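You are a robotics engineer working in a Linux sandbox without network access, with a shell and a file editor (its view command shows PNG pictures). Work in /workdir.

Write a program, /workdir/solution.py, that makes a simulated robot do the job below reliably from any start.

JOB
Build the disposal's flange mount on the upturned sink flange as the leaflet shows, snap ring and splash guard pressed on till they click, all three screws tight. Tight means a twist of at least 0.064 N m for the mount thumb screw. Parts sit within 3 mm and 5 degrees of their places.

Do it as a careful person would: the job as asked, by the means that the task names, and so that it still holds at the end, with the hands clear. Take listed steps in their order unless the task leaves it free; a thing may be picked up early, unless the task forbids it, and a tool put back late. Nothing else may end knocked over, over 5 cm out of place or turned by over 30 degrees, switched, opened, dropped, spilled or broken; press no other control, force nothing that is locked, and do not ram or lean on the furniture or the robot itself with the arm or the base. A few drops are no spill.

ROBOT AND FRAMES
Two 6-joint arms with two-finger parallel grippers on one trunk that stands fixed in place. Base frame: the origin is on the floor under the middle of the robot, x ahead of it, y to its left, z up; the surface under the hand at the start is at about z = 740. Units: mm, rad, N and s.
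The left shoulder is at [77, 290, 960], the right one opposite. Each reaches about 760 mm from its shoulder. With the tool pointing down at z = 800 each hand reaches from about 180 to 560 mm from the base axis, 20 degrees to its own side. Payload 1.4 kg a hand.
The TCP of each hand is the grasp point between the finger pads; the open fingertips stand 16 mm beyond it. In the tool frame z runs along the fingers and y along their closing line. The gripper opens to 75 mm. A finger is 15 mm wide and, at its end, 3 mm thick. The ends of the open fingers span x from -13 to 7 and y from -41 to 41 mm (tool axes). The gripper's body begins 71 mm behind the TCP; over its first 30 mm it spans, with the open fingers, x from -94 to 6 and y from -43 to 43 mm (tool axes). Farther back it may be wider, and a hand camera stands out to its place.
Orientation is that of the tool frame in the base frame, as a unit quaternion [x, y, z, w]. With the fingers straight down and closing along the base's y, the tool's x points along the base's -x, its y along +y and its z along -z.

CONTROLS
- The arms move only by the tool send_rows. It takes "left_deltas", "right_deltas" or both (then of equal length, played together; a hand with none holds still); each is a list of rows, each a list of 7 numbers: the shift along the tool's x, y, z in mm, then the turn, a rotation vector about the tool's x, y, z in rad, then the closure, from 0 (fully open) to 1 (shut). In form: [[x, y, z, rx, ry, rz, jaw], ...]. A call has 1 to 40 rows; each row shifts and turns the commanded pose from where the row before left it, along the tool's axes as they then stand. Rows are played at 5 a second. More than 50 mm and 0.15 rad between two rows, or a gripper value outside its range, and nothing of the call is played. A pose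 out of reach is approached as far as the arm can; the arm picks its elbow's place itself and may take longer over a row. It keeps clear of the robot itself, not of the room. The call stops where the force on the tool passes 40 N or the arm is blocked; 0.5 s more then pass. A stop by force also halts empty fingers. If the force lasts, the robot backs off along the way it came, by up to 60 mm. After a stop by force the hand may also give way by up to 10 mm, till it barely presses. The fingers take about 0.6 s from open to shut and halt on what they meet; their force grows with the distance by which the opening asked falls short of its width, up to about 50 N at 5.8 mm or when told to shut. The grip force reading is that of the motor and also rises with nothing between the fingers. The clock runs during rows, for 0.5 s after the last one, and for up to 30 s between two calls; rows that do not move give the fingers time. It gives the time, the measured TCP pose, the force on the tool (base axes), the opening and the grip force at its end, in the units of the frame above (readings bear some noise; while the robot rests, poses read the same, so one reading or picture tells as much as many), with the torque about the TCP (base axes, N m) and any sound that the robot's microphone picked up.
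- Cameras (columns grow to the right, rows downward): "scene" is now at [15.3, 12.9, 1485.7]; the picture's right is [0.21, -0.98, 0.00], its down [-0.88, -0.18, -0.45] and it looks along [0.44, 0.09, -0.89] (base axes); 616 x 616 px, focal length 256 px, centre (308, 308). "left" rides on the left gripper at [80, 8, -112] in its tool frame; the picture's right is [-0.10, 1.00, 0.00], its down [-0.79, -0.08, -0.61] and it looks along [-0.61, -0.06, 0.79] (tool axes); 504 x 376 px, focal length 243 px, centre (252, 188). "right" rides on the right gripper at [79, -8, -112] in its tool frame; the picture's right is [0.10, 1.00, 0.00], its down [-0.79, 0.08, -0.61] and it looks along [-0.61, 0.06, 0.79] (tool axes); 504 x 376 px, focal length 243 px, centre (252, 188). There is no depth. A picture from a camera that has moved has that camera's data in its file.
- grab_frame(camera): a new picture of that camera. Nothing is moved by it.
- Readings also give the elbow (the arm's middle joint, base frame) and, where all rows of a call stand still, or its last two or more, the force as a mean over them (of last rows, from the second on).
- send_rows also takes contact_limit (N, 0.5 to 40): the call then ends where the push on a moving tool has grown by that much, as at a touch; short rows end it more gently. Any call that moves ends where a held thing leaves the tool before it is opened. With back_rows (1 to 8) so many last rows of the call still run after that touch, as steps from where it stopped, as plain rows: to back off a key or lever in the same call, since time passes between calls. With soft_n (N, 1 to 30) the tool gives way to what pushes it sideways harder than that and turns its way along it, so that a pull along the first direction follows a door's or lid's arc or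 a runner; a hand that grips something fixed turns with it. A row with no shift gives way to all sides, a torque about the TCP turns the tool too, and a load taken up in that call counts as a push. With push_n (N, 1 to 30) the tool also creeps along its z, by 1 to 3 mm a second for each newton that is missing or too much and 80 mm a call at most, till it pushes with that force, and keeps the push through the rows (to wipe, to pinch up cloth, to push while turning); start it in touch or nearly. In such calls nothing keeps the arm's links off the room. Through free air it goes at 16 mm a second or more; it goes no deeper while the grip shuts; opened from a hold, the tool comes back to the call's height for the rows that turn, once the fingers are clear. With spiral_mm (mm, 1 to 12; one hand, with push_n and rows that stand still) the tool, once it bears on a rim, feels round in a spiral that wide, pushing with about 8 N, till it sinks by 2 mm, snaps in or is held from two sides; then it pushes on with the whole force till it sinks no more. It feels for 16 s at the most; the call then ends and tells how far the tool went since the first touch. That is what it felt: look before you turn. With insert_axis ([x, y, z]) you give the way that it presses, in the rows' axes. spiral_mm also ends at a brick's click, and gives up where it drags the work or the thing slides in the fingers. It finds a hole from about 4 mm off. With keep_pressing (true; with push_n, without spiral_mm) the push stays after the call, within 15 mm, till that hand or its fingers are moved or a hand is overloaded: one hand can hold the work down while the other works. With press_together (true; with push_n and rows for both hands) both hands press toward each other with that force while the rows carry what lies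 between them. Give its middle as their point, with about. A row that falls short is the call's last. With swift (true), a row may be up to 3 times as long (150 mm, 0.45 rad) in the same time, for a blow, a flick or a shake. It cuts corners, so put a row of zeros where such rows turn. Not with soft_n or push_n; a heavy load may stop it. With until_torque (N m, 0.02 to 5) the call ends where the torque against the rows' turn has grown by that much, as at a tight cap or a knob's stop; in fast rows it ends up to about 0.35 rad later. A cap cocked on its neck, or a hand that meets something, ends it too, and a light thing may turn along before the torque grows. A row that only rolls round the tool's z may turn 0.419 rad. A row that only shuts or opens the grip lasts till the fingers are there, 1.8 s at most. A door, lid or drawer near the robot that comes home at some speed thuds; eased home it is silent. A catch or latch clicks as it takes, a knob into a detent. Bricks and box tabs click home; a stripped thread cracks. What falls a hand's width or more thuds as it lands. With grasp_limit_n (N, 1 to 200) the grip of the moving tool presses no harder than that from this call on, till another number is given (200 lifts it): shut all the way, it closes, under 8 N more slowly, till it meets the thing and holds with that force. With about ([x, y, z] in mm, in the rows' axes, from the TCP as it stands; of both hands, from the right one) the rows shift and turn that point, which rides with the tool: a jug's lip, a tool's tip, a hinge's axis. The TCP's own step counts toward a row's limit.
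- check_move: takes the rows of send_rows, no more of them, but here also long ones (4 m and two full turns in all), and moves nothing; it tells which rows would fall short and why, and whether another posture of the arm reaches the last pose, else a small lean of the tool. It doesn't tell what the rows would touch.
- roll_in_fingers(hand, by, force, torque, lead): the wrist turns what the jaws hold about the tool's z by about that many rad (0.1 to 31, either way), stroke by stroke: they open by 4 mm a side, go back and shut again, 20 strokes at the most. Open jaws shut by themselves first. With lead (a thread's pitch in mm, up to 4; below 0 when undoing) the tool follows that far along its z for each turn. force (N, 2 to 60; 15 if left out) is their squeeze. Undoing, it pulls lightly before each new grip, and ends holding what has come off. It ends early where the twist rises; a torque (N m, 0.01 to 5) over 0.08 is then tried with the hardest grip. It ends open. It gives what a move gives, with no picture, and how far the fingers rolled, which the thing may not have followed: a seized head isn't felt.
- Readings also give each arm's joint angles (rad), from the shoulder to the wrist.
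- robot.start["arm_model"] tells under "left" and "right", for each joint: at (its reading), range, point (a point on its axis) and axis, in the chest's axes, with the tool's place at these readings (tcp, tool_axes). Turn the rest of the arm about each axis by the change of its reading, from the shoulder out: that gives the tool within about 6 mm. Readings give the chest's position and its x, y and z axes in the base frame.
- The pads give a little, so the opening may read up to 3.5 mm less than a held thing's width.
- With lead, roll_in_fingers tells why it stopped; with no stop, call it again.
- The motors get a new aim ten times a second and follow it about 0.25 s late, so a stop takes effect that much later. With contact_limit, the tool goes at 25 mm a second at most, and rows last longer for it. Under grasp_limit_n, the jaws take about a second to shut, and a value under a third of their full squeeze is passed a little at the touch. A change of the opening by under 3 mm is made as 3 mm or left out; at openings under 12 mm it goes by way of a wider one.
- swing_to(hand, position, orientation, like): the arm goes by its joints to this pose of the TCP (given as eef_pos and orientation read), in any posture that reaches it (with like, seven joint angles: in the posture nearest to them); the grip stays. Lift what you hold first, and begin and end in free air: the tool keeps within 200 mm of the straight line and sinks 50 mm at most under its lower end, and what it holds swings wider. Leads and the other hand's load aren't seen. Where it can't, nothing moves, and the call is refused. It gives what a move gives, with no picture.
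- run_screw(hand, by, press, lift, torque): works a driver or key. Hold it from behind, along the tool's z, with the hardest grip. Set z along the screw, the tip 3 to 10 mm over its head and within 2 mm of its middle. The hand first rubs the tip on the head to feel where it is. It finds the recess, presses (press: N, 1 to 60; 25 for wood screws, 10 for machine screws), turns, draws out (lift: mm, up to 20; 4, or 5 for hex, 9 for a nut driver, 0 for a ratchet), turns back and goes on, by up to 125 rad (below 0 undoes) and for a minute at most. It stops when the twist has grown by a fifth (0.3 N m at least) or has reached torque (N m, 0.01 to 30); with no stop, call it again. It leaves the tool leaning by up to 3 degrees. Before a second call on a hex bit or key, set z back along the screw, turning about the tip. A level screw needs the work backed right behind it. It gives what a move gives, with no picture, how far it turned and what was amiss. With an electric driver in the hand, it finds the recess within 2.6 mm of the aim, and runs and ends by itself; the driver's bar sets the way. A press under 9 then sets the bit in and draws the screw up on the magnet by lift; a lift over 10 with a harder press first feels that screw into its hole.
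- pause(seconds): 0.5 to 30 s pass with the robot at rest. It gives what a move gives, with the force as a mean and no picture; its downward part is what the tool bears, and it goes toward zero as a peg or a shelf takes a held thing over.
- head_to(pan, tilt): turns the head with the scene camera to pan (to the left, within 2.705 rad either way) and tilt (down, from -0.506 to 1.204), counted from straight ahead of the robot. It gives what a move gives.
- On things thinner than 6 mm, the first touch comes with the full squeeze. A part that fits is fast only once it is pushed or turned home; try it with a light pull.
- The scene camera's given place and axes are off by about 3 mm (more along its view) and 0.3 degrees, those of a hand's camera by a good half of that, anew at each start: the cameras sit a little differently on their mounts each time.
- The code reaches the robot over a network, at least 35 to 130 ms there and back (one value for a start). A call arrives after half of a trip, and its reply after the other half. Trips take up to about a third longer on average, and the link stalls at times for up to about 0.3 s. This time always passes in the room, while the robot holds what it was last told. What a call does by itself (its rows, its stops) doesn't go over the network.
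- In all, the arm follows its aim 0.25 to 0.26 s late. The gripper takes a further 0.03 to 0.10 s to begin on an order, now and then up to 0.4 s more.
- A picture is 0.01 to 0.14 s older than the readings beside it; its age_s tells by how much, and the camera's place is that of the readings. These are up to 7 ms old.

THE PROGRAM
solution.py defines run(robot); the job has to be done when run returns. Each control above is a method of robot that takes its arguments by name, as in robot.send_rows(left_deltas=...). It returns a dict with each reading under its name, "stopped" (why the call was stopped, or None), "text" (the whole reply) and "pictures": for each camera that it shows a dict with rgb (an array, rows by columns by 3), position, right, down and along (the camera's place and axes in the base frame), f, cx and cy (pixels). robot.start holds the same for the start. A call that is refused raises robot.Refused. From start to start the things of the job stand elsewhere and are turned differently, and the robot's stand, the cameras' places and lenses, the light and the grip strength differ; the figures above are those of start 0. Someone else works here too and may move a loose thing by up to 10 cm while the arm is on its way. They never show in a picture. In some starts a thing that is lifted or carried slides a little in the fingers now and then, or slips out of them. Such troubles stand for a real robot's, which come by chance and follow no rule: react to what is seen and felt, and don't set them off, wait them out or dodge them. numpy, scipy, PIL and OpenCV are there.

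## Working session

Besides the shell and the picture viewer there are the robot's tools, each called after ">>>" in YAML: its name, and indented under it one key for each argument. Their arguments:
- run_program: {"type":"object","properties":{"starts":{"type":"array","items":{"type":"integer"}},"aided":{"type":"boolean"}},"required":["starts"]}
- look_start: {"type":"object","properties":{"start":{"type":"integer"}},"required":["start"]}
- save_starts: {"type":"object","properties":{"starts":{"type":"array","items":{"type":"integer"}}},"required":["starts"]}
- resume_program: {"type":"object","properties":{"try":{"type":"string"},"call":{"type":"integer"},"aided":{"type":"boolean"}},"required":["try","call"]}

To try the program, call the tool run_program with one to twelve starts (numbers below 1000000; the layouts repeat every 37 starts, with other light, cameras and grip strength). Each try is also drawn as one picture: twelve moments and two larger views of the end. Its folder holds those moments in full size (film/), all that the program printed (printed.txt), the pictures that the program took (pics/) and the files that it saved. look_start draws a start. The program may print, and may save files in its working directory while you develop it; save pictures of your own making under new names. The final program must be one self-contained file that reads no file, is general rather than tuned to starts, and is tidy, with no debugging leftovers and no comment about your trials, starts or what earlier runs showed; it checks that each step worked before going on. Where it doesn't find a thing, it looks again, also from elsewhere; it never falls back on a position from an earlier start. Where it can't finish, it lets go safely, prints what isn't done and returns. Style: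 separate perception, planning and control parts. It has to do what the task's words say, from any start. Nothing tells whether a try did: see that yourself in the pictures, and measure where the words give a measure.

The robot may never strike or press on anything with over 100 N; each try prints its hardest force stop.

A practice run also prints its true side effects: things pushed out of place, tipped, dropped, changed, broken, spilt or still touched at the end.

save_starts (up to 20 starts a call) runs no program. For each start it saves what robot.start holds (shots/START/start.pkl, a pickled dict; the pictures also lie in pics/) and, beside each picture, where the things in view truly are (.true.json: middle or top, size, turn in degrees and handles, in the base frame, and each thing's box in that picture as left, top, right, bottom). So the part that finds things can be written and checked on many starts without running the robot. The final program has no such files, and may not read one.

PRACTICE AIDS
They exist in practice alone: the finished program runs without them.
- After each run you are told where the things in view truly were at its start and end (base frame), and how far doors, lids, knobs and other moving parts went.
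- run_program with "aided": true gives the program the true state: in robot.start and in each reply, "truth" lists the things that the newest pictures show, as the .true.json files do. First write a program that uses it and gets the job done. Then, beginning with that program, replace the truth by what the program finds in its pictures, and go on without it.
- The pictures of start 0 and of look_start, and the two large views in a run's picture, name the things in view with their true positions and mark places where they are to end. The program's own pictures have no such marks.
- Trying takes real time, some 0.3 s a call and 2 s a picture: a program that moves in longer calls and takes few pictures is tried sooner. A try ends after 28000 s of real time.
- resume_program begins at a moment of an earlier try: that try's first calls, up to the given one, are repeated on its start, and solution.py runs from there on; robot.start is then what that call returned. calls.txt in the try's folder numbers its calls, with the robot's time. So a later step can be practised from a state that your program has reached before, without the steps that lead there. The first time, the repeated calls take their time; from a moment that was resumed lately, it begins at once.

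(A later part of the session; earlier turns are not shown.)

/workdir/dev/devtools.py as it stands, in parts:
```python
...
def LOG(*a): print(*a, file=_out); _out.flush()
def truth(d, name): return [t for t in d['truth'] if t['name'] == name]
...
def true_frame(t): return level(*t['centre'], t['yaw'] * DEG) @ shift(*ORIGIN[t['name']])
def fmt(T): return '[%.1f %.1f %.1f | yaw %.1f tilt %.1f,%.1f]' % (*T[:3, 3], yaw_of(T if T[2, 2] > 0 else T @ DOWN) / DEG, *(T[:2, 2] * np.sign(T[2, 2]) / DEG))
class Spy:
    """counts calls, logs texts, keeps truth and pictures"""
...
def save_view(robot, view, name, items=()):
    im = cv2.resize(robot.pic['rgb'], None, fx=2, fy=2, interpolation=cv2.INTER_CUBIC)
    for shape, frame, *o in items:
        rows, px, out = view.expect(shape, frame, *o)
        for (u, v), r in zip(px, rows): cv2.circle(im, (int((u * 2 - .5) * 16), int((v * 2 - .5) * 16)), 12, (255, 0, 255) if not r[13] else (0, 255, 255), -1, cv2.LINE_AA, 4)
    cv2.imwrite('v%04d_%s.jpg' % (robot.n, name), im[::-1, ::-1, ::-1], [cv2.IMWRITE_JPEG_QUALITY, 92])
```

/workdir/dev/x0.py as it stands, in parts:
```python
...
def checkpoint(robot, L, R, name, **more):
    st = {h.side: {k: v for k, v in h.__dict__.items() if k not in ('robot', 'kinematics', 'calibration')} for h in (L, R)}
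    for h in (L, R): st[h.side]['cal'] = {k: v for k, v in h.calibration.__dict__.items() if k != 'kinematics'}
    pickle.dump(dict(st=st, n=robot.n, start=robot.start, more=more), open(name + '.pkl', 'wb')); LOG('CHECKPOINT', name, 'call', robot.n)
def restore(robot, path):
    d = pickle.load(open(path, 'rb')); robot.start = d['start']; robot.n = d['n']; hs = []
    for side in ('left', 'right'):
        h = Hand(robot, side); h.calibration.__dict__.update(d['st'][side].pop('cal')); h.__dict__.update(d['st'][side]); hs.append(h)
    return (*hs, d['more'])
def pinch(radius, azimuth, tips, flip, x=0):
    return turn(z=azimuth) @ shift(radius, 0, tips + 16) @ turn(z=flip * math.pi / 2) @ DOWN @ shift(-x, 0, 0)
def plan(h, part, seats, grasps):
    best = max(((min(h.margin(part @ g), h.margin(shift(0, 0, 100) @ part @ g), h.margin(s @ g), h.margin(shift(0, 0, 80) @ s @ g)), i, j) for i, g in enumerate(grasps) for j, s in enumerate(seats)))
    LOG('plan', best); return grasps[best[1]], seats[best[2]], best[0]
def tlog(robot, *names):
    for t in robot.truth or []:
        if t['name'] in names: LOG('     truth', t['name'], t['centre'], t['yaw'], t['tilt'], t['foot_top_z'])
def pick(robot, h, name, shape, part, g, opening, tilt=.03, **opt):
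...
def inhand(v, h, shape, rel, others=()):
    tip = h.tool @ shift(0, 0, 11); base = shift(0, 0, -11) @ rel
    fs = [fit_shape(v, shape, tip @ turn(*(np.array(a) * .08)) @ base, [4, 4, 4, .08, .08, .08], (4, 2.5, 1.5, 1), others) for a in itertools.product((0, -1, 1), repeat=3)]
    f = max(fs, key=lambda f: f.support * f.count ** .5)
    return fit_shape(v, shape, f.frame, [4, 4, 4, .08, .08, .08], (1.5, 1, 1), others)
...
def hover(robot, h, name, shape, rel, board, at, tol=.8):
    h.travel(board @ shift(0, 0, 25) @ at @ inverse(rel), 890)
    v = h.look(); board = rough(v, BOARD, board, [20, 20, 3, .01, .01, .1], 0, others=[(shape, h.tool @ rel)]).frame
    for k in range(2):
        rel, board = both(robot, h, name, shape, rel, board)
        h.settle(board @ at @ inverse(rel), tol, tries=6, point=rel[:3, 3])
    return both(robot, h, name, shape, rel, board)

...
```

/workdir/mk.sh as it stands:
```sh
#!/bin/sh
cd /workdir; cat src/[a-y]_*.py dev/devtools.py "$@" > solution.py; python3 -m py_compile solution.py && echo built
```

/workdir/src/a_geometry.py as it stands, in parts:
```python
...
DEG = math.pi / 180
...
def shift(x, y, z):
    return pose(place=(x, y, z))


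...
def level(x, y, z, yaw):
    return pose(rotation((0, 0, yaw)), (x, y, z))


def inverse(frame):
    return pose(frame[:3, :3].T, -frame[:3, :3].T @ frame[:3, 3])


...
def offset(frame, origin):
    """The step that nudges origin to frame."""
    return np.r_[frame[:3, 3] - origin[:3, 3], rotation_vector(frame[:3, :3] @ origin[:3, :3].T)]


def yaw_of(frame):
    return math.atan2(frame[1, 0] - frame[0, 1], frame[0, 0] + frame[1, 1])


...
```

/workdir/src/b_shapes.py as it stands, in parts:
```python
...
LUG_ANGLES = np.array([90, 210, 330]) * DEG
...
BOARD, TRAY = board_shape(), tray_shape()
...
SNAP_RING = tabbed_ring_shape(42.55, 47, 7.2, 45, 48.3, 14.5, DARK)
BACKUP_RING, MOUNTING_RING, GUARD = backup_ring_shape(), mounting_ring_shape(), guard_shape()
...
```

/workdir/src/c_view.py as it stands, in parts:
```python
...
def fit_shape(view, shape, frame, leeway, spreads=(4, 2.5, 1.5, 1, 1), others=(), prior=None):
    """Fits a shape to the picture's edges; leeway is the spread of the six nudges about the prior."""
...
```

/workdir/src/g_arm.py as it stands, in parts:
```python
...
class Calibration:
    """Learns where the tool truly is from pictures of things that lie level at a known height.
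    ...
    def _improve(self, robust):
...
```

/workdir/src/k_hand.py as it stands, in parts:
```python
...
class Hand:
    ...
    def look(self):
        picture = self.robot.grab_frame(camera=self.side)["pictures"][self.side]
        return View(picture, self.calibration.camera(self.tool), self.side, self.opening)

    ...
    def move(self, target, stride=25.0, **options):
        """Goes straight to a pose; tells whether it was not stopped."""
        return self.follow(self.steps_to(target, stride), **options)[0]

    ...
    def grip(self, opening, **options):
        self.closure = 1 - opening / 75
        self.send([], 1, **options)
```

```bash
cd /workdir; cat src/k_hand.py dev/devtools.py dev/x0.py
```

```text
# ======================================================================
# Control: one hand
# ======================================================================

class Trouble(Exception):
    """A step did not work."""


class Hand:
    """Moves one tool to true poses, allowing for the arm's errors and friction."""

    def __init__(self, robot, side):
        self.robot, self.side = robot, side
        self.kinematics = Kinematics(robot.start["arm_model"][side], np.array(robot.start["chest position"]))
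        self._read(robot.start)
        self.aim, self.closure = self.reading, 1 - min(self.opening, 75) / 75
        self.way = np.zeros(6)
        self.lag = {sign: np.array([4.5, 11, 9, 6, 8, 7]) / 1000 for sign in (-1, 1)}
        picture = robot.start["pictures"][side]
        axes = Rotation.from_matrix(np.c_[picture["right"], picture["down"], picture["along"]]).as_matrix()
        self.calibration = Calibration(self.kinematics, inverse(self.reading) @ pose(axes, picture["position"]))

    def _read(self, reply):
        self.reply = reply
        self.reading = pose(Rotation.from_quat(reply[self.side + "_orientation"]).as_matrix(),
                            reply[self.side + "_eef_pos"])
        self.opening = reply[self.side + "_gripper_width"]
        self.force = np.array(reply[self.side + "_contact_force"])
        self.joints = self.kinematics.solve(self.reading)
        if self.joints is None:
            self.joints = np.array(reply[self.side + "_joint angles"])[self.kinematics.moving]

    @property
    def tool(self):
        return self.calibration.tool(self.joints, self.way)

    def look(self):
        picture = self.robot.grab_frame(camera=self.side)["pictures"][self.side]
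        return View(picture, self.calibration.camera(self.tool), self.side, self.opening)

    def margin(self, target):
        return self.kinematics.margin(self.calibration.joints_for(target, guess=self.joints))

    def joints_for(self, target):
        joints = self.calibration.joints_for(target, self.way, self.joints)
        if self.kinematics.margin(joints) < 0:
            raise Trouble(f"the {self.side} hand cannot reach {target[:3, 3].round()}")
        return joints

    def send(self, aims, rest=0, **options):
        """Plays rows through these aims, which are poses as the motors read them."""
        rows, last = [], self.aim
        for aim in aims:
            step = inverse(last) @ aim
            parts = max(1, math.ceil(norm(step[:3, 3]) / 45), math.ceil(norm(rotation_vector(step)) / 0.14))
            start, change = last, offset(aim, last)
            for part in range(1, parts + 1):
                point = nudged(start, change * part / parts)
                step, last = inverse(last) @ point, point
                rows.append([*map(float, step[:3, 3]), *map(float, rotation_vector(step)), float(self.closure)])
        rows += [[0, 0, 0, 0, 0, 0, float(self.closure)]] * rest
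        for first in range(0, len(rows), 40):
            self._read(self.robot.send_rows(**{self.side + "_deltas": rows[first:first + 40]}, **options))
            if self.reply["stopped"] or "out of reach" in self.reply["text"]:
                self.aim = self.reading
                return False
        self.aim = last
        return True

    def _lead(self):
        return np.where(self.way > 0, self.lag[1], self.lag[-1]) * self.way

    def follow(self, path, rest=1, **options):
        """Moves through joint angles, each motor leading by what its friction takes."""
        aims, turning, travelled = [], self.joints.copy(), np.zeros(6)
        for joints in path:
            change = joints - turning
            onward = change * self.way > 0
            back = ~onward & (np.abs(change) > 0.002)
            travelled = np.where(back, 0, travelled) + np.abs(change) * (onward | back)
            self.way = np.where(back, np.sign(change), self.way)
            turning = np.where(onward | back, joints, turning)
            aims.append(self.kinematics.forward(joints + self._lead())[0])
        arrived = self.send(aims, rest, **options)
        return arrived, travelled

    def steps_to(self, target, stride=25.0, start=None):
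        start = self.tool if start is None else start
        change = offset(target, start)
        count = max(1, math.ceil(norm(change[:3]) / stride), math.ceil(norm(change[3:]) * 250 / stride))
        return [self.joints_for(nudged(start, change * k / count)) for k in range(1, count + 1)]

    def move(self, target, stride=25.0, **options):
        """Goes straight to a pose; tells whether it was not stopped."""
        return self.follow(self.steps_to(target, stride), **options)[0]

    def swing(self, target, stride=25.0):
        """Goes to a pose by the joints, never sinking under the lower end."""
        start, goal, first = self.joints, self.joints_for(target), self.tool
        count = max(1, math.ceil(norm(target[:3, 3] - first[:3, 3]) / stride),
                    math.ceil(np.abs(goal - start).max() * 250 / stride))
        path = []
        for k in range(1, count + 1):
            joints = start + (goal - start) * k / count
            frame = self.calibration.tool(joints)
            frame[2, 3] = max(frame[2, 3], min(first[2, 3], target[2, 3]))
            lifted = self.calibration.joints_for(frame, guess=joints)
            path.append(lifted if self.kinematics.margin(lifted) > 0 and k < count else joints)
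        if not self.follow(path)[0]:
            raise Trouble(f"the {self.side} hand was stopped on its way")

    def travel(self, target, height):
        """Goes up to a clear height, across, and down to a pose."""
        def raised(frame):
            return shift(0, 0, max(0.0, height - frame[2, 3])) @ frame
        if self.tool[2, 3] < height - 5:
            self.move(raised(self.tool))
        self.swing(raised(target))
        if target[2, 3] < height:
            self.move(target)

    def settle(self, target, tolerance=0.5, run_up=15.0, tries=5, point=(0, 0, 0)):
        """Comes down on a pose again and again, till the given point of the tool stops on its mark."""
        above = self.joints_for(shift(0, 0, run_up) @ target)
        change = self.joints_for(target) - above
        way = np.where(np.abs(change) > 0.004, np.sign(change), [1, 1, -1, -1, 1, 1])
        goal = self.calibration.joints_for(target, way, self.joints)
        start = goal - way * np.maximum(np.abs(change), [0.012, 0.025, 0.025, 0.02, 0.02, 0.02])
        for attempt in range(tries):
            self.follow([self.joints_for(shift(0, 0, run_up / 2) @ self.tool), start - 0.004 * way], rest=1)
            self.way = way
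            self.send([self.kinematics.forward(start + (goal - start) * k / 3 + self._lead())[0] for k in range(4)], 1)
            short = np.clip((goal - self.joints) * way, -0.01, 0.01)
            miss = apply(self.tool, point) - apply(target, point)
            LOG('   settle', attempt, 'miss', miss, 'f', self.force)
            for sign in (-1, 1):
                self.lag[sign] += short * (way == sign) * 0.4
            if norm(miss[:2]) < tolerance and abs(miss[2]) < 2 * tolerance:
                return True
        return False

    def grip(self, opening, **options):
        self.closure = 1 - opening / 75
        self.send([], 1, **options)
import pickle, sys, os
np.set_printoptions(precision=2, suppress=True, linewidth=200)
_out = open('out.txt', 'w')
def LOG(*a): print(*a, file=_out); _out.flush()
def truth(d, name): return [t for t in d['truth'] if t['name'] == name]
ORIGIN = {'upturned sink flange': (0, 0, -37), 'mounting ring tray': (0, 0, -11), 'backup ring tray': (0, 0, -6), 'mounting ring': (0, -6.5, -8), 'backup ring': (0, 0, -6),
          'fiber gasket': (-8, 0, -8), 'snap ring': (-1, 0, -7.5), 'splash guard': (0, 0, -10.5), 'mount thumb screw': (0, 0, -25.5)}
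def true_frame(t): return level(*t['centre'], t['yaw'] * DEG) @ shift(*ORIGIN[t['name']])
def fmt(T): return '[%.1f %.1f %.1f | yaw %.1f tilt %.1f,%.1f]' % (*T[:3, 3], yaw_of(T if T[2, 2] > 0 else T @ DOWN) / DEG, *(T[:2, 2] * np.sign(T[2, 2]) / DEG))
class Spy:
    """counts calls, logs texts, keeps truth and pictures"""
    def __init__(s, robot): s.r = robot; s.start = robot.start; s.Refused = robot.Refused; s.n = 0; s.truth = None; s.npic = 0; s.clock = 0
    def __getattr__(s, k):
        def call(**kw):
            s.n += 1
            d = getattr(s.r, k)(**kw)
            if k == 'grab_frame': s.truth = d.get('truth'); s.pic = list(d['pictures'].values())[0]; s.npic += 1
            else:
                s.clock = d.get('clock', s.clock)
                extra = [l for l in d['text'].split('\n') if not l.startswith(('clock', 'left_', 'right_', 'chest', 'head pan', 'left joints allow', 'right joints allow'))]
                if extra or d['stopped']: LOG('   [%d t=%.0f %s %s]' % (s.n, s.clock, k, {a: b for a, b in kw.items() if 'deltas' not in a}), d['stopped'], extra)
            return d
        return call
def save_view(robot, view, name, items=()):
    im = cv2.resize(robot.pic['rgb'], None, fx=2, fy=2, interpolation=cv2.INTER_CUBIC)
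    for shape, frame, *o in items:
        rows, px, out = view.expect(shape, frame, *o)
        for (u, v), r in zip(px, rows): cv2.circle(im, (int((u * 2 - .5) * 16), int((v * 2 - .5) * 16)), 12, (255, 0, 255) if not r[13] else (0, 255, 255), -1, cv2.LINE_AA, 4)
    cv2.imwrite('v%04d_%s.jpg' % (robot.n, name), im[::-1, ::-1, ::-1], [cv2.IMWRITE_JPEG_QUALITY, 92])
def gaze(point, yaw, pitch, dist, side, ang=20, roll=0):
    R = turn(z=yaw * DEG) @ turn(y=-pitch * DEG) @ turn(x=roll * DEG) @ DOWN
    ray = R[:3, :3] @ [-math.sin(ang * DEG), 0, math.cos(ang * DEG)]
    return pose(R, np.array(point) - dist * ray - R[:3, :3] @ [80, 0, -112])
def rough(view, shape, guess, leeway, reach=24, step=12, **k):
    g = np.arange(-reach, reach + 1, step)
    f = max((fit_shape(view, shape, nudged(guess, np.r_[dx, dy, 0, 0, 0, 0]), leeway, (6, 4, 2.5, 1.5), **k) for dx in g for dy in g), key=lambda f: f.support * f.count ** .5)
    return fit_shape(view, shape, f.frame, leeway, (2.5, 1.5, 1, 1), prior=pose(guess, [*f.frame[:2, 3], guess[2, 3]]), **k)
def fingers(h):
    v = h.look(); v.blocked[:] = False
    f = fit_shape(v, finger_shape(h.opening), h.tool, [2, 2, 2, .002, .002, .002], (6, 4, 2.5, 1.5, 1, 1))
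    h.calibration.mount = inverse(f.frame) @ v.camera
    LOG(h.side, 'fingers', f.support, offset(inverse(h.tool) @ f.frame, np.eye(4)))
def calibrate(robot, h, start):
    fingers(h)
    h.grip(0)
    sgn = 1 if h.side == 'left' else -1
    for name, shape, lst in (('upturned sink flange', BOARD, [(0, 10, 330), (-60, 10, 300), (60, 0, 300), (-sgn * 40, 30, 300), (-sgn * 110, 5, 290)]), ('backup ring tray' if sgn > 0 else 'mounting ring tray', TRAY, [(0, 10, 360), (-70, 0, 350), (70, 0, 350)])):
        g = true_frame(truth(start, name)[0])
        for y, p, d in lst:
            T = gaze(g[:3, 3] + [0, 0, 20], y, p, d, h.side)
            if h.margin(T) < .05 or T[0, 3] < 225: LOG('skip', name, y, p); continue
            h.travel(T, 880); v = h.look()
            f = rough(v, shape, g, [30, 30, 15, .06, .06, .1], 20, 20)
            LOG(h.side, name, 'support %.2f' % f.support, f.count, fmt(f.frame))
            if f.support > .55: h.calibration.learn(h.joints, h.way, v.camera, f, TABLE, name); g = h.calibration.places[name]
            save_view(robot, v, 'cal', [(shape, f.frame)])
    LOG(h.calibration.values * np.where(Calibration.SPREAD < .1, 1000, 1))
def park(h): h.travel(pose(DOWN, (290, 330 if h.side == 'left' else -330, 960)), 920)
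def checkpoint(robot, L, R, name, **more):
    st = {h.side: {k: v for k, v in h.__dict__.items() if k not in ('robot', 'kinematics', 'calibration')} for h in (L, R)}
    for h in (L, R): st[h.side]['cal'] = {k: v for k, v in h.calibration.__dict__.items() if k != 'kinematics'}
    pickle.dump(dict(st=st, n=robot.n, start=robot.start, more=more), open(name + '.pkl', 'wb')); LOG('CHECKPOINT', name, 'call', robot.n)
def restore(robot, path):
    d = pickle.load(open(path, 'rb')); robot.start = d['start']; robot.n = d['n']; hs = []
    for side in ('left', 'right'):
        h = Hand(robot, side); h.calibration.__dict__.update(d['st'][side].pop('cal')); h.__dict__.update(d['st'][side]); hs.append(h)
    return (*hs, d['more'])
def pinch(radius, azimuth, tips, flip, x=0):
    return turn(z=azimuth) @ shift(radius, 0, tips + 16) @ turn(z=flip * math.pi / 2) @ DOWN @ shift(-x, 0, 0)
def plan(h, part, seats, grasps):
    best = max(((min(h.margin(part @ g), h.margin(shift(0, 0, 100) @ part @ g), h.margin(s @ g), h.margin(shift(0, 0, 80) @ s @ g)), i, j) for i, g in enumerate(grasps) for j, s in enumerate(seats)))
    LOG('plan', best); return grasps[best[1]], seats[best[2]], best[0]
def tlog(robot, *names):
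    for t in robot.truth or []:
        if t['name'] in names: LOG('     truth', t['name'], t['centre'], t['yaw'], t['tilt'], t['foot_top_z'])
def pick(robot, h, name, shape, part, g, opening, tilt=.03, **opt):
    h.grip(opening)
    h.travel(shift(0, 0, 70) @ part @ g, 880)
    v = h.look(); f = rough(v, shape, part, [20, 20, 5, tilt, tilt, .2], 12); part = f.frame; LOG(name, 'sup %.2f %.2f' % (f.support, f.key_support), fmt(part)); tlog(robot, name); save_view(robot, v, 'pre', [(shape, part)])
    h.move(shift(0, 0, 25) @ part @ g)
    v = h.look(); f = fit_shape(v, shape, part, [4, 4, 3, tilt, tilt, .1]); part = f.frame; LOG(name, 'sup %.2f %.2f' % (f.support, f.key_support), fmt(part)); save_view(robot, v, 'pre2', [(shape, part)])
    h.settle(part @ g, 1.0, run_up=22, tries=3)
    v = h.look(); f = fit_shape(v, shape, part, [4, 4, 3, tilt, tilt, .1]); LOG(name, 'before grip', fmt(f.frame), 'err', offset(h.tool, f.frame @ g))
    h.grip(0, **opt); LOG('opening', h.opening, 'grip', h.reply[h.side + '_gripper_force'], 'f', h.force)
    h.move(shift(0, 0, 60) @ h.tool, 10); LOG('lifted opening', h.opening, 'f', h.force)
    return held(robot, h, name, shape, inverse(g))
def inhand(v, h, shape, rel, others=()):
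    tip = h.tool @ shift(0, 0, 11); base = shift(0, 0, -11) @ rel
    fs = [fit_shape(v, shape, tip @ turn(*(np.array(a) * .08)) @ base, [4, 4, 4, .08, .08, .08], (4, 2.5, 1.5, 1), others) for a in itertools.product((0, -1, 1), repeat=3)]
    f = max(fs, key=lambda f: f.support * f.count ** .5)
    return fit_shape(v, shape, f.frame, [4, 4, 4, .08, .08, .08], (1.5, 1, 1), others)
def held(robot, h, name, shape, rel):
    v = h.look(); f = inhand(v, h, shape, rel); r = inverse(h.tool) @ f.frame
    LOG(name, 'held sup %.2f %.2f' % (f.support, f.key_support), fmt(f.frame), 'moved', offset(r, rel) * [1, 1, 1, 57, 57, 57]); tlog(robot, name); save_view(robot, v, 'held', [(shape, f.frame)])
    return r
def both(robot, h, name, shape, rel, board, tag='both'):
    v = h.look(); f = inhand(v, h, shape, rel, [(BOARD, board)]); rel2 = inverse(h.tool) @ f.frame
    b = fit_shape(v, BOARD, board, [5, 5, 3, .01, .01, .03], others=[(shape, f.frame)])
    LOG(name, 'sup %.2f %.2f board %.2f %.2f n%d' % (f.support, f.key_support, b.support, b.key_support, b.count), fmt(b.frame), 'rel', fmt(inverse(b.frame) @ f.frame), 'slid', offset(rel2, rel) * [1, 1, 1, 57, 57, 57], 'f', h.force); tlog(robot, name, 'upturned sink flange')
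    save_view(robot, v, tag, [(shape, f.frame), (BOARD, b.frame, [(shape, f.frame)])])
    return rel2, b.frame
def hover(robot, h, name, shape, rel, board, at, tol=.8):
    h.travel(board @ shift(0, 0, 25) @ at @ inverse(rel), 890)
    v = h.look(); board = rough(v, BOARD, board, [20, 20, 3, .01, .01, .1], 0, others=[(shape, h.tool @ rel)]).frame
    for k in range(2):
        rel, board = both(robot, h, name, shape, rel, board)
        h.settle(board @ at @ inverse(rel), tol, tries=6, point=rel[:3, 3])
    return both(robot, h, name, shape, rel, board)

def lug(angle, tips=4, x=2.5):
    return turn(z=angle) @ shift(LUG_RING + x, 0, tips + 16) @ DOWN
```

```bash
cd /workdir; cat dev/x1.py dev/x2.py dev/x3.py dev/lib.py dev/vm.py; ls start0/pics; cat runs/012_start7/out.txt | tail -60; cat runs/012_start7/printed.txt | tail
```

```text
def run(robot):
    robot = Spy(robot); L, R = Hand(robot, 'left'), Hand(robot, 'right')
    park(R); calibrate(robot, L, robot.start); park(L); calibrate(robot, R, robot.start); park(R)
    checkpoint(robot, L, R, 'cal')
    for h, s in ((L, 1), (R, -1)):
        for x, y, yaw in ((330, 280, 0), (450, 200, 40), (400, 60, -60), (520, 300, -90)):
            T = level(x, s * y, 860, s * yaw * DEG) @ DOWN
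            h.travel(T, 880); LOG(h.side, 'travel err', offset(h.tool, T)[:3])
            h.settle(T, 0.01, tries=4)
            for k in range(3):
                T = shift(0, 0, -6) @ T; h.move(T, 3); LOG('  down', offset(h.tool, T)[:3])
        park(h)
def run(robot):
    robot = Spy(robot); L, R, _ = restore(robot, '/workdir/runs/010_start7/cal.pkl')
    board = L.calibration.places['upturned sink flange']
    for name, shape, seat, grasps, yaws in (('fiber gasket', GASKET, 32, [pinch(74.3, 0, 5, f, 1) for f in (-1, 1)], [0]), ('backup ring', BACKUP_RING, 35, [pinch(66.6, a * DEG, 4.5, f, 1) for f in (-1, 1) for a in range(0, 360, 30)], np.arange(0, 360, 30) * DEG)):
        part = true_frame(truth(robot.start, name)[0])
        g, s, m = plan(L, part, [board @ level(0, 0, seat, y) for y in yaws], grasps)
        if m < .05: g, s, m = plan(L, part, [board @ level(0, 0, seat, y * DEG) for y in range(0, 360, 30)], grasps)
        yaw = yaw_of(inverse(board) @ s)
        rel = pick(robot, L, name, shape, part, g, 22)
        rel, board = hover(robot, L, name, shape, rel, board, level(0, 0, 77, yaw))
        checkpoint(robot, L, R, 'hover' + name[0], rel=rel, board=board, yaw=yaw)
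        for z in (71, 65, 50, seat + 1):
            L.move(board @ level(0, 0, z, yaw) @ inverse(rel), 3, contact_limit=6)
            rel, board = both(robot, L, name, shape, rel, board, 'down')
        L.grip(12); L.move(shift(0, 0, 70) @ L.tool, 10)
        both(robot, L, name, shape, inverse(L.tool) @ board @ level(0, 0, seat, yaw), board, 'done')
    park(L)
    checkpoint(robot, L, R, 'two', board=board)
def run(robot):
    robot = Spy(robot); L, R, _ = restore(robot, '/workdir/runs/011_start7/two.pkl')
    board = R.calibration.places['upturned sink flange']
    name, shape, seat = 'mounting ring', MOUNTING_RING, 40
    grasps = [lug(a) for a in LUG_ANGLES]
    part = true_frame(truth(robot.start, name)[0])
    g, s, m = plan(R, part, [board @ level(0, 0, seat, y * DEG) for y in (0, 120, 240)], grasps)
    yaw = yaw_of(inverse(board) @ s)
    rel = pick(robot, R, name, shape, part, g, 28)
    rel, board = hover(robot, R, name, shape, rel, board, level(0, 0, 78, yaw))
    for z in (71, 65, 50, seat):
        R.move(board @ level(0, 0, z, yaw) @ inverse(rel), 3, contact_limit=8)
        rel, board = both(robot, R, name, shape, rel, board, 'down')
    R.grip(22); R.move(shift(0, 0, 70) @ R.tool, 10)
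    both(robot, R, name, shape, inverse(R.tool) @ board @ level(0, 0, seat, yaw), board, 'done')
    checkpoint(robot, L, R, 'three', board=board)
    name, shape = 'snap ring', SNAP_RING
    grasps = [shift(46.6 + 3, 0, 5 + 16) @ DOWN]
    part = true_frame(truth(robot.start, name)[0])
    g, s, m = plan(R, part, [board @ level(0, 0, 55, y * DEG) for y in range(0, 360, 30)], grasps)
    yaw = yaw_of(inverse(board) @ s)
    rel = pick(robot, R, name, shape, part, g, 28, tilt=.1)
    rel, board = hover(robot, R, name, shape, rel, board, level(0, 0, 78, yaw))
    checkpoint(robot, L, R, 'hovers', rel=rel, board=board, yaw=yaw)
    for z in (72, 67, 62, 57, 52):
        R.move(board @ level(0, 0, z, yaw) @ inverse(rel), 3, contact_limit=8)
        rel, board = both(robot, R, name, shape, rel, board, 'down')
import pickle, glob, sys, time
from PIL import Image
for _f in sorted(glob.glob('/workdir/src/[a-y]_*.py')): exec(compile(open(_f).read(), _f, 'exec'))
np.set_printoptions(precision=2, suppress=True, linewidth=170)
def load(f):
    d = pickle.load(open(f, 'rb')); d['pic'] = list(d['pictures'].values())[0]; return d
def truth(d, name): return [t for t in d['truth'] if t['name'] == name]
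def overlay(view, rgb, items, sc=3, crop=True, size=None):
    im = cv2.resize(rgb, None, fx=sc, fy=sc, interpolation=cv2.INTER_CUBIC); allp = []
    for shape, frame, *o in items:
        rows, px, out = view.expect(shape, frame, *o); allp.append(px)
        for (u, v), r in zip(px, rows): cv2.circle(im, (int((u * sc - .5) * 16), int((v * sc - .5) * 16)), 14, (255, 0, 255) if not r[13] else (0, 255, 255), -1, cv2.LINE_AA, 4)
    px = np.vstack(allp)
    if crop and len(px):
        a = np.maximum((px.min(0) - 8) * sc, 0).astype(int); b = ((px.max(0) + 8) * sc).astype(int); im = im[a[1]:b[1], a[0]:b[0]]
    if size: k = size / max(im.shape[:2]); im = cv2.resize(im, None, fx=k, fy=k, interpolation=cv2.INTER_AREA if k < 1 else cv2.INTER_CUBIC)
    return im
def sheet(ims, cols, out='/workdir/m.png', rot=True, labels=None):
    H = max(m.shape[0] for m in ims); W = max(m.shape[1] for m in ims)
    o = np.zeros((H * ((len(ims) + cols - 1) // cols), W * cols, 3), np.uint8)
    for i, m in enumerate(ims):
        m = np.ascontiguousarray(m[::-1, ::-1] if rot else m)
        if labels: cv2.putText(m, str(labels[i]), (3, 14), 0, 0.5, (255, 255, 0), 1, cv2.LINE_AA)
        o[(i // cols) * H:(i // cols) * H + m.shape[0], (i % cols) * W:(i % cols) * W + m.shape[1]] = m
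    Image.fromarray(o).save(out)
import sys,glob,cv2,numpy as np
run,cols,sc=sys.argv[1],int(sys.argv[2]),float(sys.argv[3]); fs=sorted(glob.glob('/workdir/runs/%s/v*.jpg'%run))
sel=sys.argv[4:]
if sel:
    o=[]
    for s in sel:
        if ':' in s: a,b=map(int,s.split(':')); o+=[f for f in fs if a<=int(f.split('/')[-1][1:5])<=b]
        elif s.isdigit(): o+=[f for f in fs if int(f.split('/')[-1][1:5])==int(s)]
        else: o+=[f for f in fs if s in f.split('/')[-1]]
    fs=o
ims=[]
for f in fs:
    m=cv2.imread(f)[200:]; m=cv2.resize(m,None,fx=sc,fy=sc,interpolation=cv2.INTER_AREA if sc<1 else cv2.INTER_CUBIC); cv2.putText(m,f.split('/')[-1][:-4],(3,14),0,.5,(0,255,255),1,cv2.LINE_AA); ims.append(m)
H,W=ims[0].shape[:2]; o=np.zeros((H*((len(ims)+cols-1)//cols),W*cols,3),np.uint8)
for i,m in enumerate(ims): o[i//cols*H:(i//cols+1)*H,i%cols*W:(i%cols+1)*W]=m
cv2.imwrite('/workdir/m.png',o)
000_left.json
000_left.png
000_right.json
000_right.png
000_scene.json
000_scene.png
plan (np.float64(0.3062820529120387), 1, 0)
mounting ring sup 0.69 0.55 [451.3 -204.3 751.0 | yaw -88.0 tilt -0.3,1.0]
     truth mounting ring [462.0, -207.0, 752.0] -89.0 0 [744.0, 760.0]
mounting ring sup 0.76 0.28 [450.4 -204.1 749.8 | yaw -87.6 tilt -1.2,1.1]
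   settle 0 miss [-1.92 -0.16 -2.43] f [ 0.  -0.1  0.5]
   settle 1 miss [-1.35  0.09  0.44] f [-0.1  0.4  0.1]
   settle 2 miss [-1.59  1.14 -1.63] f [-0.2 -1.2  0.5]
mounting ring before grip [450.1 -204.4 749.0 | yaw -87.2 tilt -1.4,1.3] err [-0.83  1.56 -0.48  0.    0.01 -0.  ]
opening 12.8 grip 59.6 f [0.1 0.2 0.4]
lifted opening 12.8 f [ 0.8 -1.  -2.3]
mounting ring held sup 0.79 0.22 [444.6 -203.4 799.9 | yaw -85.5 tilt -0.9,2.0] moved [ 1.29  0.88 -0.55  0.16  0.98 -1.72]
     truth mounting ring [457.0, -208.0, 801.0] -89.0 1 [792.0, 811.0]
mounting ring sup 0.52 0.40 board 0.79 0.98 n94 [358.8 34.8 736.6 | yaw -78.4 tilt 1.1,-1.4] rel [-1.4 -2.9 99.7 | yaw -1.7 tilt 3.3,7.0] slid [ 1.03 -0.34  1.63 -4.1  -6.8   2.9 ] f [ 0.6  0.8 -1.6]
     truth upturned sink flange [368.0, 29.0, 777.0] -78.0 0 [740.0, 814.0]
     truth mounting ring [372.0, 29.0, 844.0] -80.0 4 [830.0, 857.0]
   settle 0 miss [-3.79 -0.42 -2.61] f [ 0.2 -0.1 -1. ]
   settle 1 miss [-2.88  0.28 -2.95] f [ 1.8  0.4 -1.4]
   settle 2 miss [-1.5  -0.35 -4.28] f [ 0.7 -0.7 -1.2]
   settle 3 miss [-2.83  0.12 -2.63] f [ 0.4  0.5 -1.7]
   settle 4 miss [-2.42 -0.03 -3.03] f [-0.3  0.6 -1.6]
   settle 5 miss [-1.73  0.87 -1.17] f [ 0.7 -0.3 -2. ]
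mounting ring sup 0.73 0.21 board 0.73 0.99 n128 [358.5 34.2 737.0 | yaw -78.3 tilt 1.4,-1.5] rel [-0.4 0.4 76.9 | yaw 3.1 tilt 5.8,9.0] slid [ 2.24 -0.85 -0.27 -4.15 -9.93 -2.89] f [ 0.7 -0.3 -2. ]
     truth upturned sink flange [368.0, 29.0, 777.0] -78.0 0 [740.0, 814.0]
     truth mounting ring [372.0, 31.0, 822.0] -78.0 4 [809.0, 834.0]
   settle 0 miss [-2.18  2.36 -0.48] f [ 0.1 -0.1 -1.1]
   settle 1 miss [-2.03 -0.03 -5.49] f [ 1.7  1.6 -2.2]
   settle 2 miss [-1.05  0.1  -0.43] f [ 0.7 -0.7 -1.4]
   settle 3 miss [0.63 0.87 0.9 ] f [ 0.5  0.1 -1.5]
   settle 4 miss [-0.68  0.98 -0.16] f [ 0.4 -2.  -1.9]
   settle 5 miss [ 0.06 -0.23 -0.29] f [-0.5 -0.4 -1.8]
mounting ring sup 0.80 0.20 board 0.74 0.97 n128 [358.1 33.7 736.6 | yaw -78.1 tilt 1.5,-1.4] rel [0.4 -1.3 78.9 | yaw -3.9 tilt 6.2,-10.1] slid [-0.05  1.58 -1.1  10.58 -0.15  6.88] f [-0.5 -0.4 -1.8]
     truth upturned sink flange [368.0, 29.0, 777.0] -78.0 0 [740.0, 814.0]
     truth mounting ring [371.0, 31.0, 823.0] -82.0 14 [797.0, 849.0]
mounting ring sup 0.75 0.34 board 0.71 0.94 n130 [355.6 33.8 736.7 | yaw -78.0 tilt 1.5,-1.4] rel [0.7 0.9 66.2 | yaw -0.3 tilt -6.7,2.8] slid [-0.58 -0.48  1.99 -5.68  4.01 -0.71] f [ 0.  -1.8 -0.5]
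     truth upturned sink flange [368.0, 29.0, 777.0] -78.0 0 [740.0, 814.0]
     truth mounting ring [373.0, 32.0, 811.0] -76.0 13 [789.0, 834.0]
mounting ring sup 0.74 0.45 board 0.71 0.99 n128 [356.2 34.8 737.1 | yaw -78.1 tilt 1.5,-1.4] rel [1.7 0.5 65.8 | yaw -0.5 tilt 3.9,-1.4] slid [ 0.33  0.41 -1.98  3.44 -2.77  1.61] f [ 1.5  2.2 -1. ]
     truth upturned sink flange [368.0, 29.0, 777.0] -78.0 0 [740.0, 814.0]
     truth mounting ring [373.0, 30.0, 809.0] -76.0 9 [789.0, 829.0]
   [194 t=274 send_rows {'contact_limit': 8}] stopped in row 8 (right hand): the force on the tool changed by as much as was asked; the commanded pose now lies on the row's line, as far along as the tool got ["stopped in row 8 (right hand): the force on the tool changed by as much as was asked; the commanded pose now lies on the row's line, as far along as the tool got"]
mounting ring sup 0.69 0.34 board 0.69 0.98 n132 [358.8 33.4 736.6 | yaw -78.3 tilt 1.5,-1.5] rel [0.9 0.3 64.2 | yaw -1.8 tilt 4.7,2.3] slid [-1.63  1.33  3.74 -1.   -6.    1.86] f [1.2 1.9 1.5]
     truth upturned sink flange [368.0, 29.0, 777.0] -78.0 0 [740.0, 814.0]
     truth mounting ring [373.0, 31.0, 809.0] -76.0 9 [789.0, 828.0]
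   [196 t=277 send_rows {'contact_limit': 8}] stopped in row 8 (right hand): the force on the tool changed by as much as was asked; the commanded pose now lies on the row's line, as far along as the tool got ["stopped in row 8 (right hand): the force on the tool changed by as much as was asked; the commanded pose now lies on the row's line, as far along as the tool got"]
mounting ring sup 0.76 0.51 board 0.71 0.96 n131 [359.2 31.8 736.0 | yaw -78.4 tilt 1.6,-1.5] rel [0.7 0.4 63.9 | yaw 1.6 tilt -5.3,-5.0] slid [-1.42  1.51  4.63  0.34  7.72 -1.5 ] f [-0.7  1.3  1.4]
     truth upturned sink flange [368.0, 29.0, 777.0] -78.0 0 [740.0, 814.0]
     truth mounting ring [373.0, 31.0, 809.0] -76.0 9 [789.0, 828.0]
mounting ring sup 0.33 0.29 board 0.57 0.38 n179 [357.3 32.4 738.2 | yaw -77.3 tilt 1.0,-0.5] rel [-4.2 -3.6 43.0 | yaw 1.0 tilt 6.6,7.4] slid [-5.83  0.97 -7.62 -1.5  -8.77 -2.76] f [ 0.1 -0.2 -0.7]
     truth upturned sink flange [368.0, 29.0, 777.0] -78.0 0 [740.0, 814.0]
     truth mounting ring [373.0, 31.0, 809.0] -76.0 9 [789.0, 828.0]
CHECKPOINT three call 200
plan (np.float64(-0.4374943295542888), 0, 9)
    ~~~~~~~~^^^^^^^^^^^^^^^^^^^^^^^^^^^^^^^^^
  File "solution.py", line 665, in travel
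    self.swing(raised(target))
    ~~~~~~~~~~^^^^^^^^^^^^^^^^
  File "solution.py", line 646, in swing
    start, goal, first = self.joints, self.joints_for(target), self.tool
                                      ~~~~~~~~~~~~~~~^^^^^^^^
  File "solution.py", line 594, in joints_for
    raise Trouble(f"the {self.side} hand cannot reach {target[:3, 3].round()}")
<run_path>.Trouble: the right hand cannot reach [ 280. -175.  880.]
```

View /workdir/start0/pics/000_scene.png

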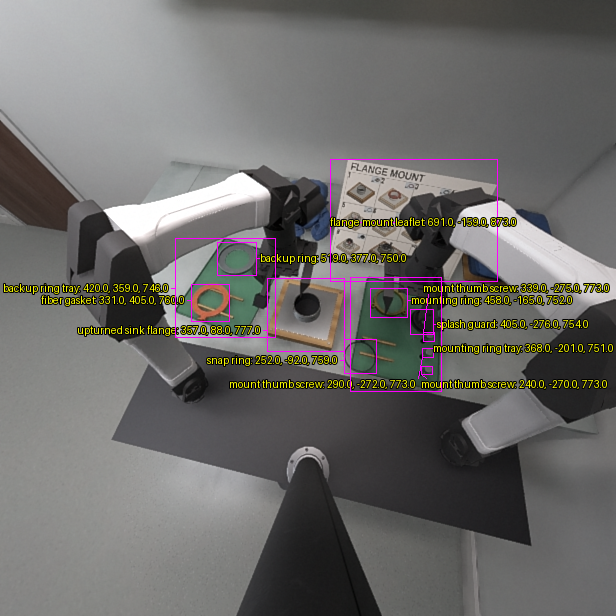

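```bash
cd /workdir; ls runs/010_start7/*.jpg | head -30; python3 - <<'E'
import cv2,glob
fs=sorted(glob.glob('runs/010_start7/v*cal.jpg'))
import numpy as np
m=np.hstack([cv2.imread(fs[-1]),cv2.imread(fs[-2])]);cv2.imwrite('m.png',m)
E
```

```text
runs/010_start7/v0005_cal.jpg
runs/010_start7/v0007_cal.jpg
runs/010_start7/v0009_cal.jpg
runs/010_start7/v0011_cal.jpg
runs/010_start7/v0013_cal.jpg
runs/010_start7/v0015_cal.jpg
runs/010_start7/v0017_cal.jpg
runs/010_start7/v0019_cal.jpg
runs/010_start7/v0024_cal.jpg
runs/010_start7/v0026_cal.jpg
runs/010_start7/v0028_cal.jpg
runs/010_start7/v0030_cal.jpg
runs/010_start7/v0032_cal.jpg
runs/010_start7/v0034_cal.jpg
runs/010_start7/v0036_cal.jpg
```

View /workdir/m.png

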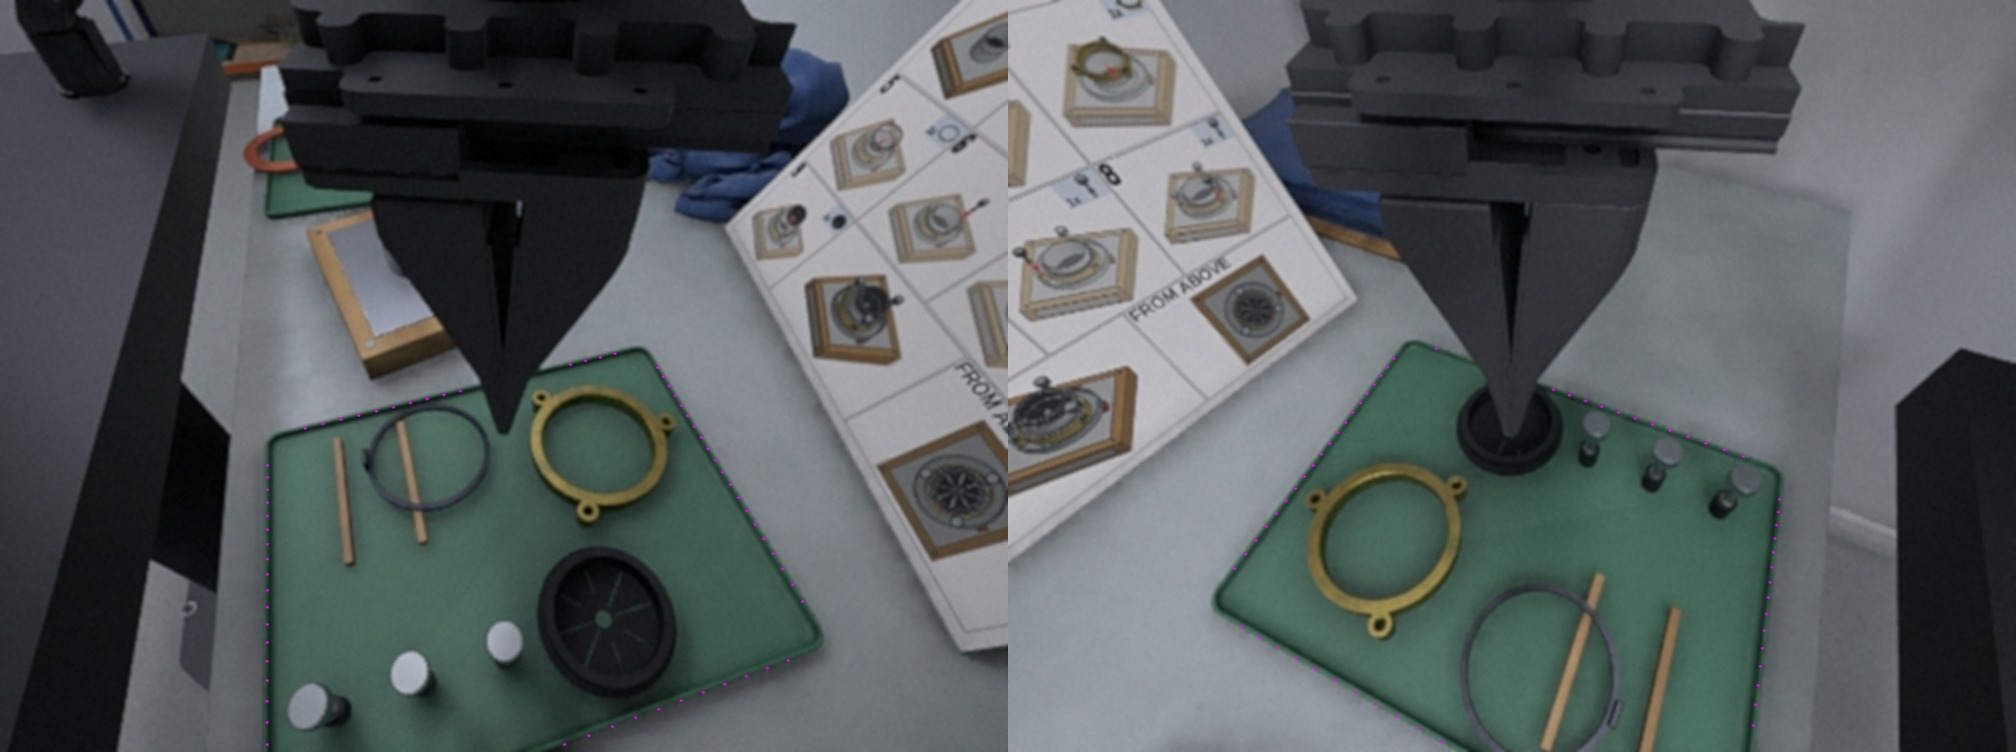

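```bash
cd /workdir; cat > dev/x4.py <<'E'
def untray(h):
    c = h.calibration; c.sightings = [s for s in c.sightings if 'tray' not in s[4]]; c.places = {k: v for k, v in c.places.items() if 'tray' not in k}
    for _ in range(4): c._improve(True)
    LOG(c.values * np.where(Calibration.SPREAD < .1, 1000, 1))
def both(robot, h, name, shape, rel, board, tag='both'):
    v = h.look(); f = inhand(v, h, shape, rel, [(BOARD, board)]); rel2 = inverse(h.tool) @ f.frame
    b = fit_shape(v, BOARD, board, [5, 5, 3, .02, .02, .03], others=[(shape, f.frame)])
    LOG(name, 'sup %.2f %.2f board %.2f %.2f n%d' % (f.support, f.key_support, b.support, b.key_support, b.count), fmt(b.frame), 'rel', fmt(inverse(b.frame) @ f.frame), 'slid', offset(rel2, rel) * [1, 1, 1, 57, 57, 57], 'f', h.force); tlog(robot, name, 'upturned sink flange')
    save_view(robot, v, tag, [(shape, f.frame), (BOARD, b.frame, [(shape, f.frame)])])
    return rel2, b.frame
def run(robot):
    robot = Spy(robot); L, R, _ = restore(robot, '/workdir/runs/011_start7/two.pkl'); untray(R); untray(L)
    board = R.calibration.places['upturned sink flange']
    name, shape, seat = 'mounting ring', MOUNTING_RING, 40
    grasps = [pinch(46.6, a + d * DEG, 7, f, 1) for a in LUG_ANGLES for d in (35, 60, 85) for f in (-1, 1)]
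    part = true_frame(truth(robot.start, name)[0])
    g, s, m = plan(R, part, [board @ level(0, 0, seat, y * DEG) for y in (0, 120, 240)], grasps)
    yaw = yaw_of(inverse(board) @ s)
    rel = pick(robot, R, name, shape, part, g, 26)
    rel, board = hover(robot, R, name, shape, rel, board, level(0, 0, 78, yaw))
    for z in (72, 68):
        R.move(board @ level(0, 0, z, yaw) @ inverse(rel), 3, contact_limit=8)
        rel, board = both(robot, R, name, shape, rel, board, 'down')
    R.grip(18); R.move(shift(0, 0, 70) @ R.tool, 10)
    both(robot, R, name, shape, inverse(R.tool) @ board @ level(0, 0, seat, yaw), board, 'done')
    checkpoint(robot, L, R, 'three', board=board)
    name, shape = 'snap ring', SNAP_RING
    grasps = [pinch(46.6, 0, 6, f, 1) for f in (-1, 1)]
    part = true_frame(truth(robot.start, name)[0])
    g, s, m = plan(R, part, [board @ level(0, 0, 55, y * DEG) for y in range(0, 360, 30)], grasps)
    yaw = yaw_of(inverse(board) @ s)
    rel = pick(robot, R, name, shape, part, g, 22, tilt=.1)
    rel, board = hover(robot, R, name, shape, rel, board, level(0, 0, 78, yaw))
    checkpoint(robot, L, R, 'hovers', rel=rel, board=board, yaw=yaw)
    for z in (72, 68, 64):
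        R.move(board @ level(0, 0, z, yaw) @ inverse(rel), 3, contact_limit=8)
        rel, board = both(robot, R, name, shape, rel, board, 'down')
    R.grip(10); R.move(shift(0, 0, 70) @ R.tool, 10)
    both(robot, R, name, shape, inverse(R.tool) @ board @ level(0, 0, 55, yaw), board, 'done')
    checkpoint(robot, L, R, 'four', board=board, yaw=yaw)
E
./mk.sh dev/x0.py dev/x4.py
```

```text
built
```

>>> resume_program:
  try: "011_start7"
  call: 142
  aided: true

```text
start 7: the program ran to its end; ended at 330 s after 96 calls; force stops 0; side effects: none; picture: runs/013_start7/film.png
truly, at the start (base frame, mm): upturned sink flange middle [368.0, 29.0, 777.0], turned -78.0 degrees; fiber gasket middle [227.0, 335.0, 760.0], turned 81.0 degrees; backup ring middle [439.0, 296.0, 750.0], turned -92.0 degrees; mounting ring middle [462.0, -207.0, 752.0], turned -89.0 degrees; snap ring middle [329.0, -178.0, 756.0], turned 177.0 degrees; mount thumb screw middle [252.0, -327.0, 773.0], turned -89.0 degrees; mount thumb screw middle [302.0, -326.0, 773.0], turned -89.0 degrees; mount thumb screw middle [352.0, -324.0, 773.0], turned -89.0 degrees; splash guard middle [416.0, -321.0, 754.0], turned -89.0 degrees; backup ring tray middle [364.0, 298.0, 746.0], turned -92.0 degrees; mounting ring tray middle [375.0, -249.0, 751.0], turned -89.0 degrees
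truly, at the end (base frame, mm): upturned sink flange middle [368.0, 29.0, 777.0], turned -78.0 degrees; fiber gasket middle [361.0, 35.0, 782.0], turned 132.0 degrees; backup ring middle [368.0, 29.0, 783.0], turned -127.0 degrees; mounting ring middle [374.0, 30.0, 788.0], turned -79.0 degrees; snap ring middle [329.0, -178.0, 756.0], turned 177.0 degrees; backup ring tray middle [364.0, 298.0, 746.0], turned -92.0 degrees; mounting ring tray middle [375.0, -249.0, 751.0], turned -89.0 degrees
```

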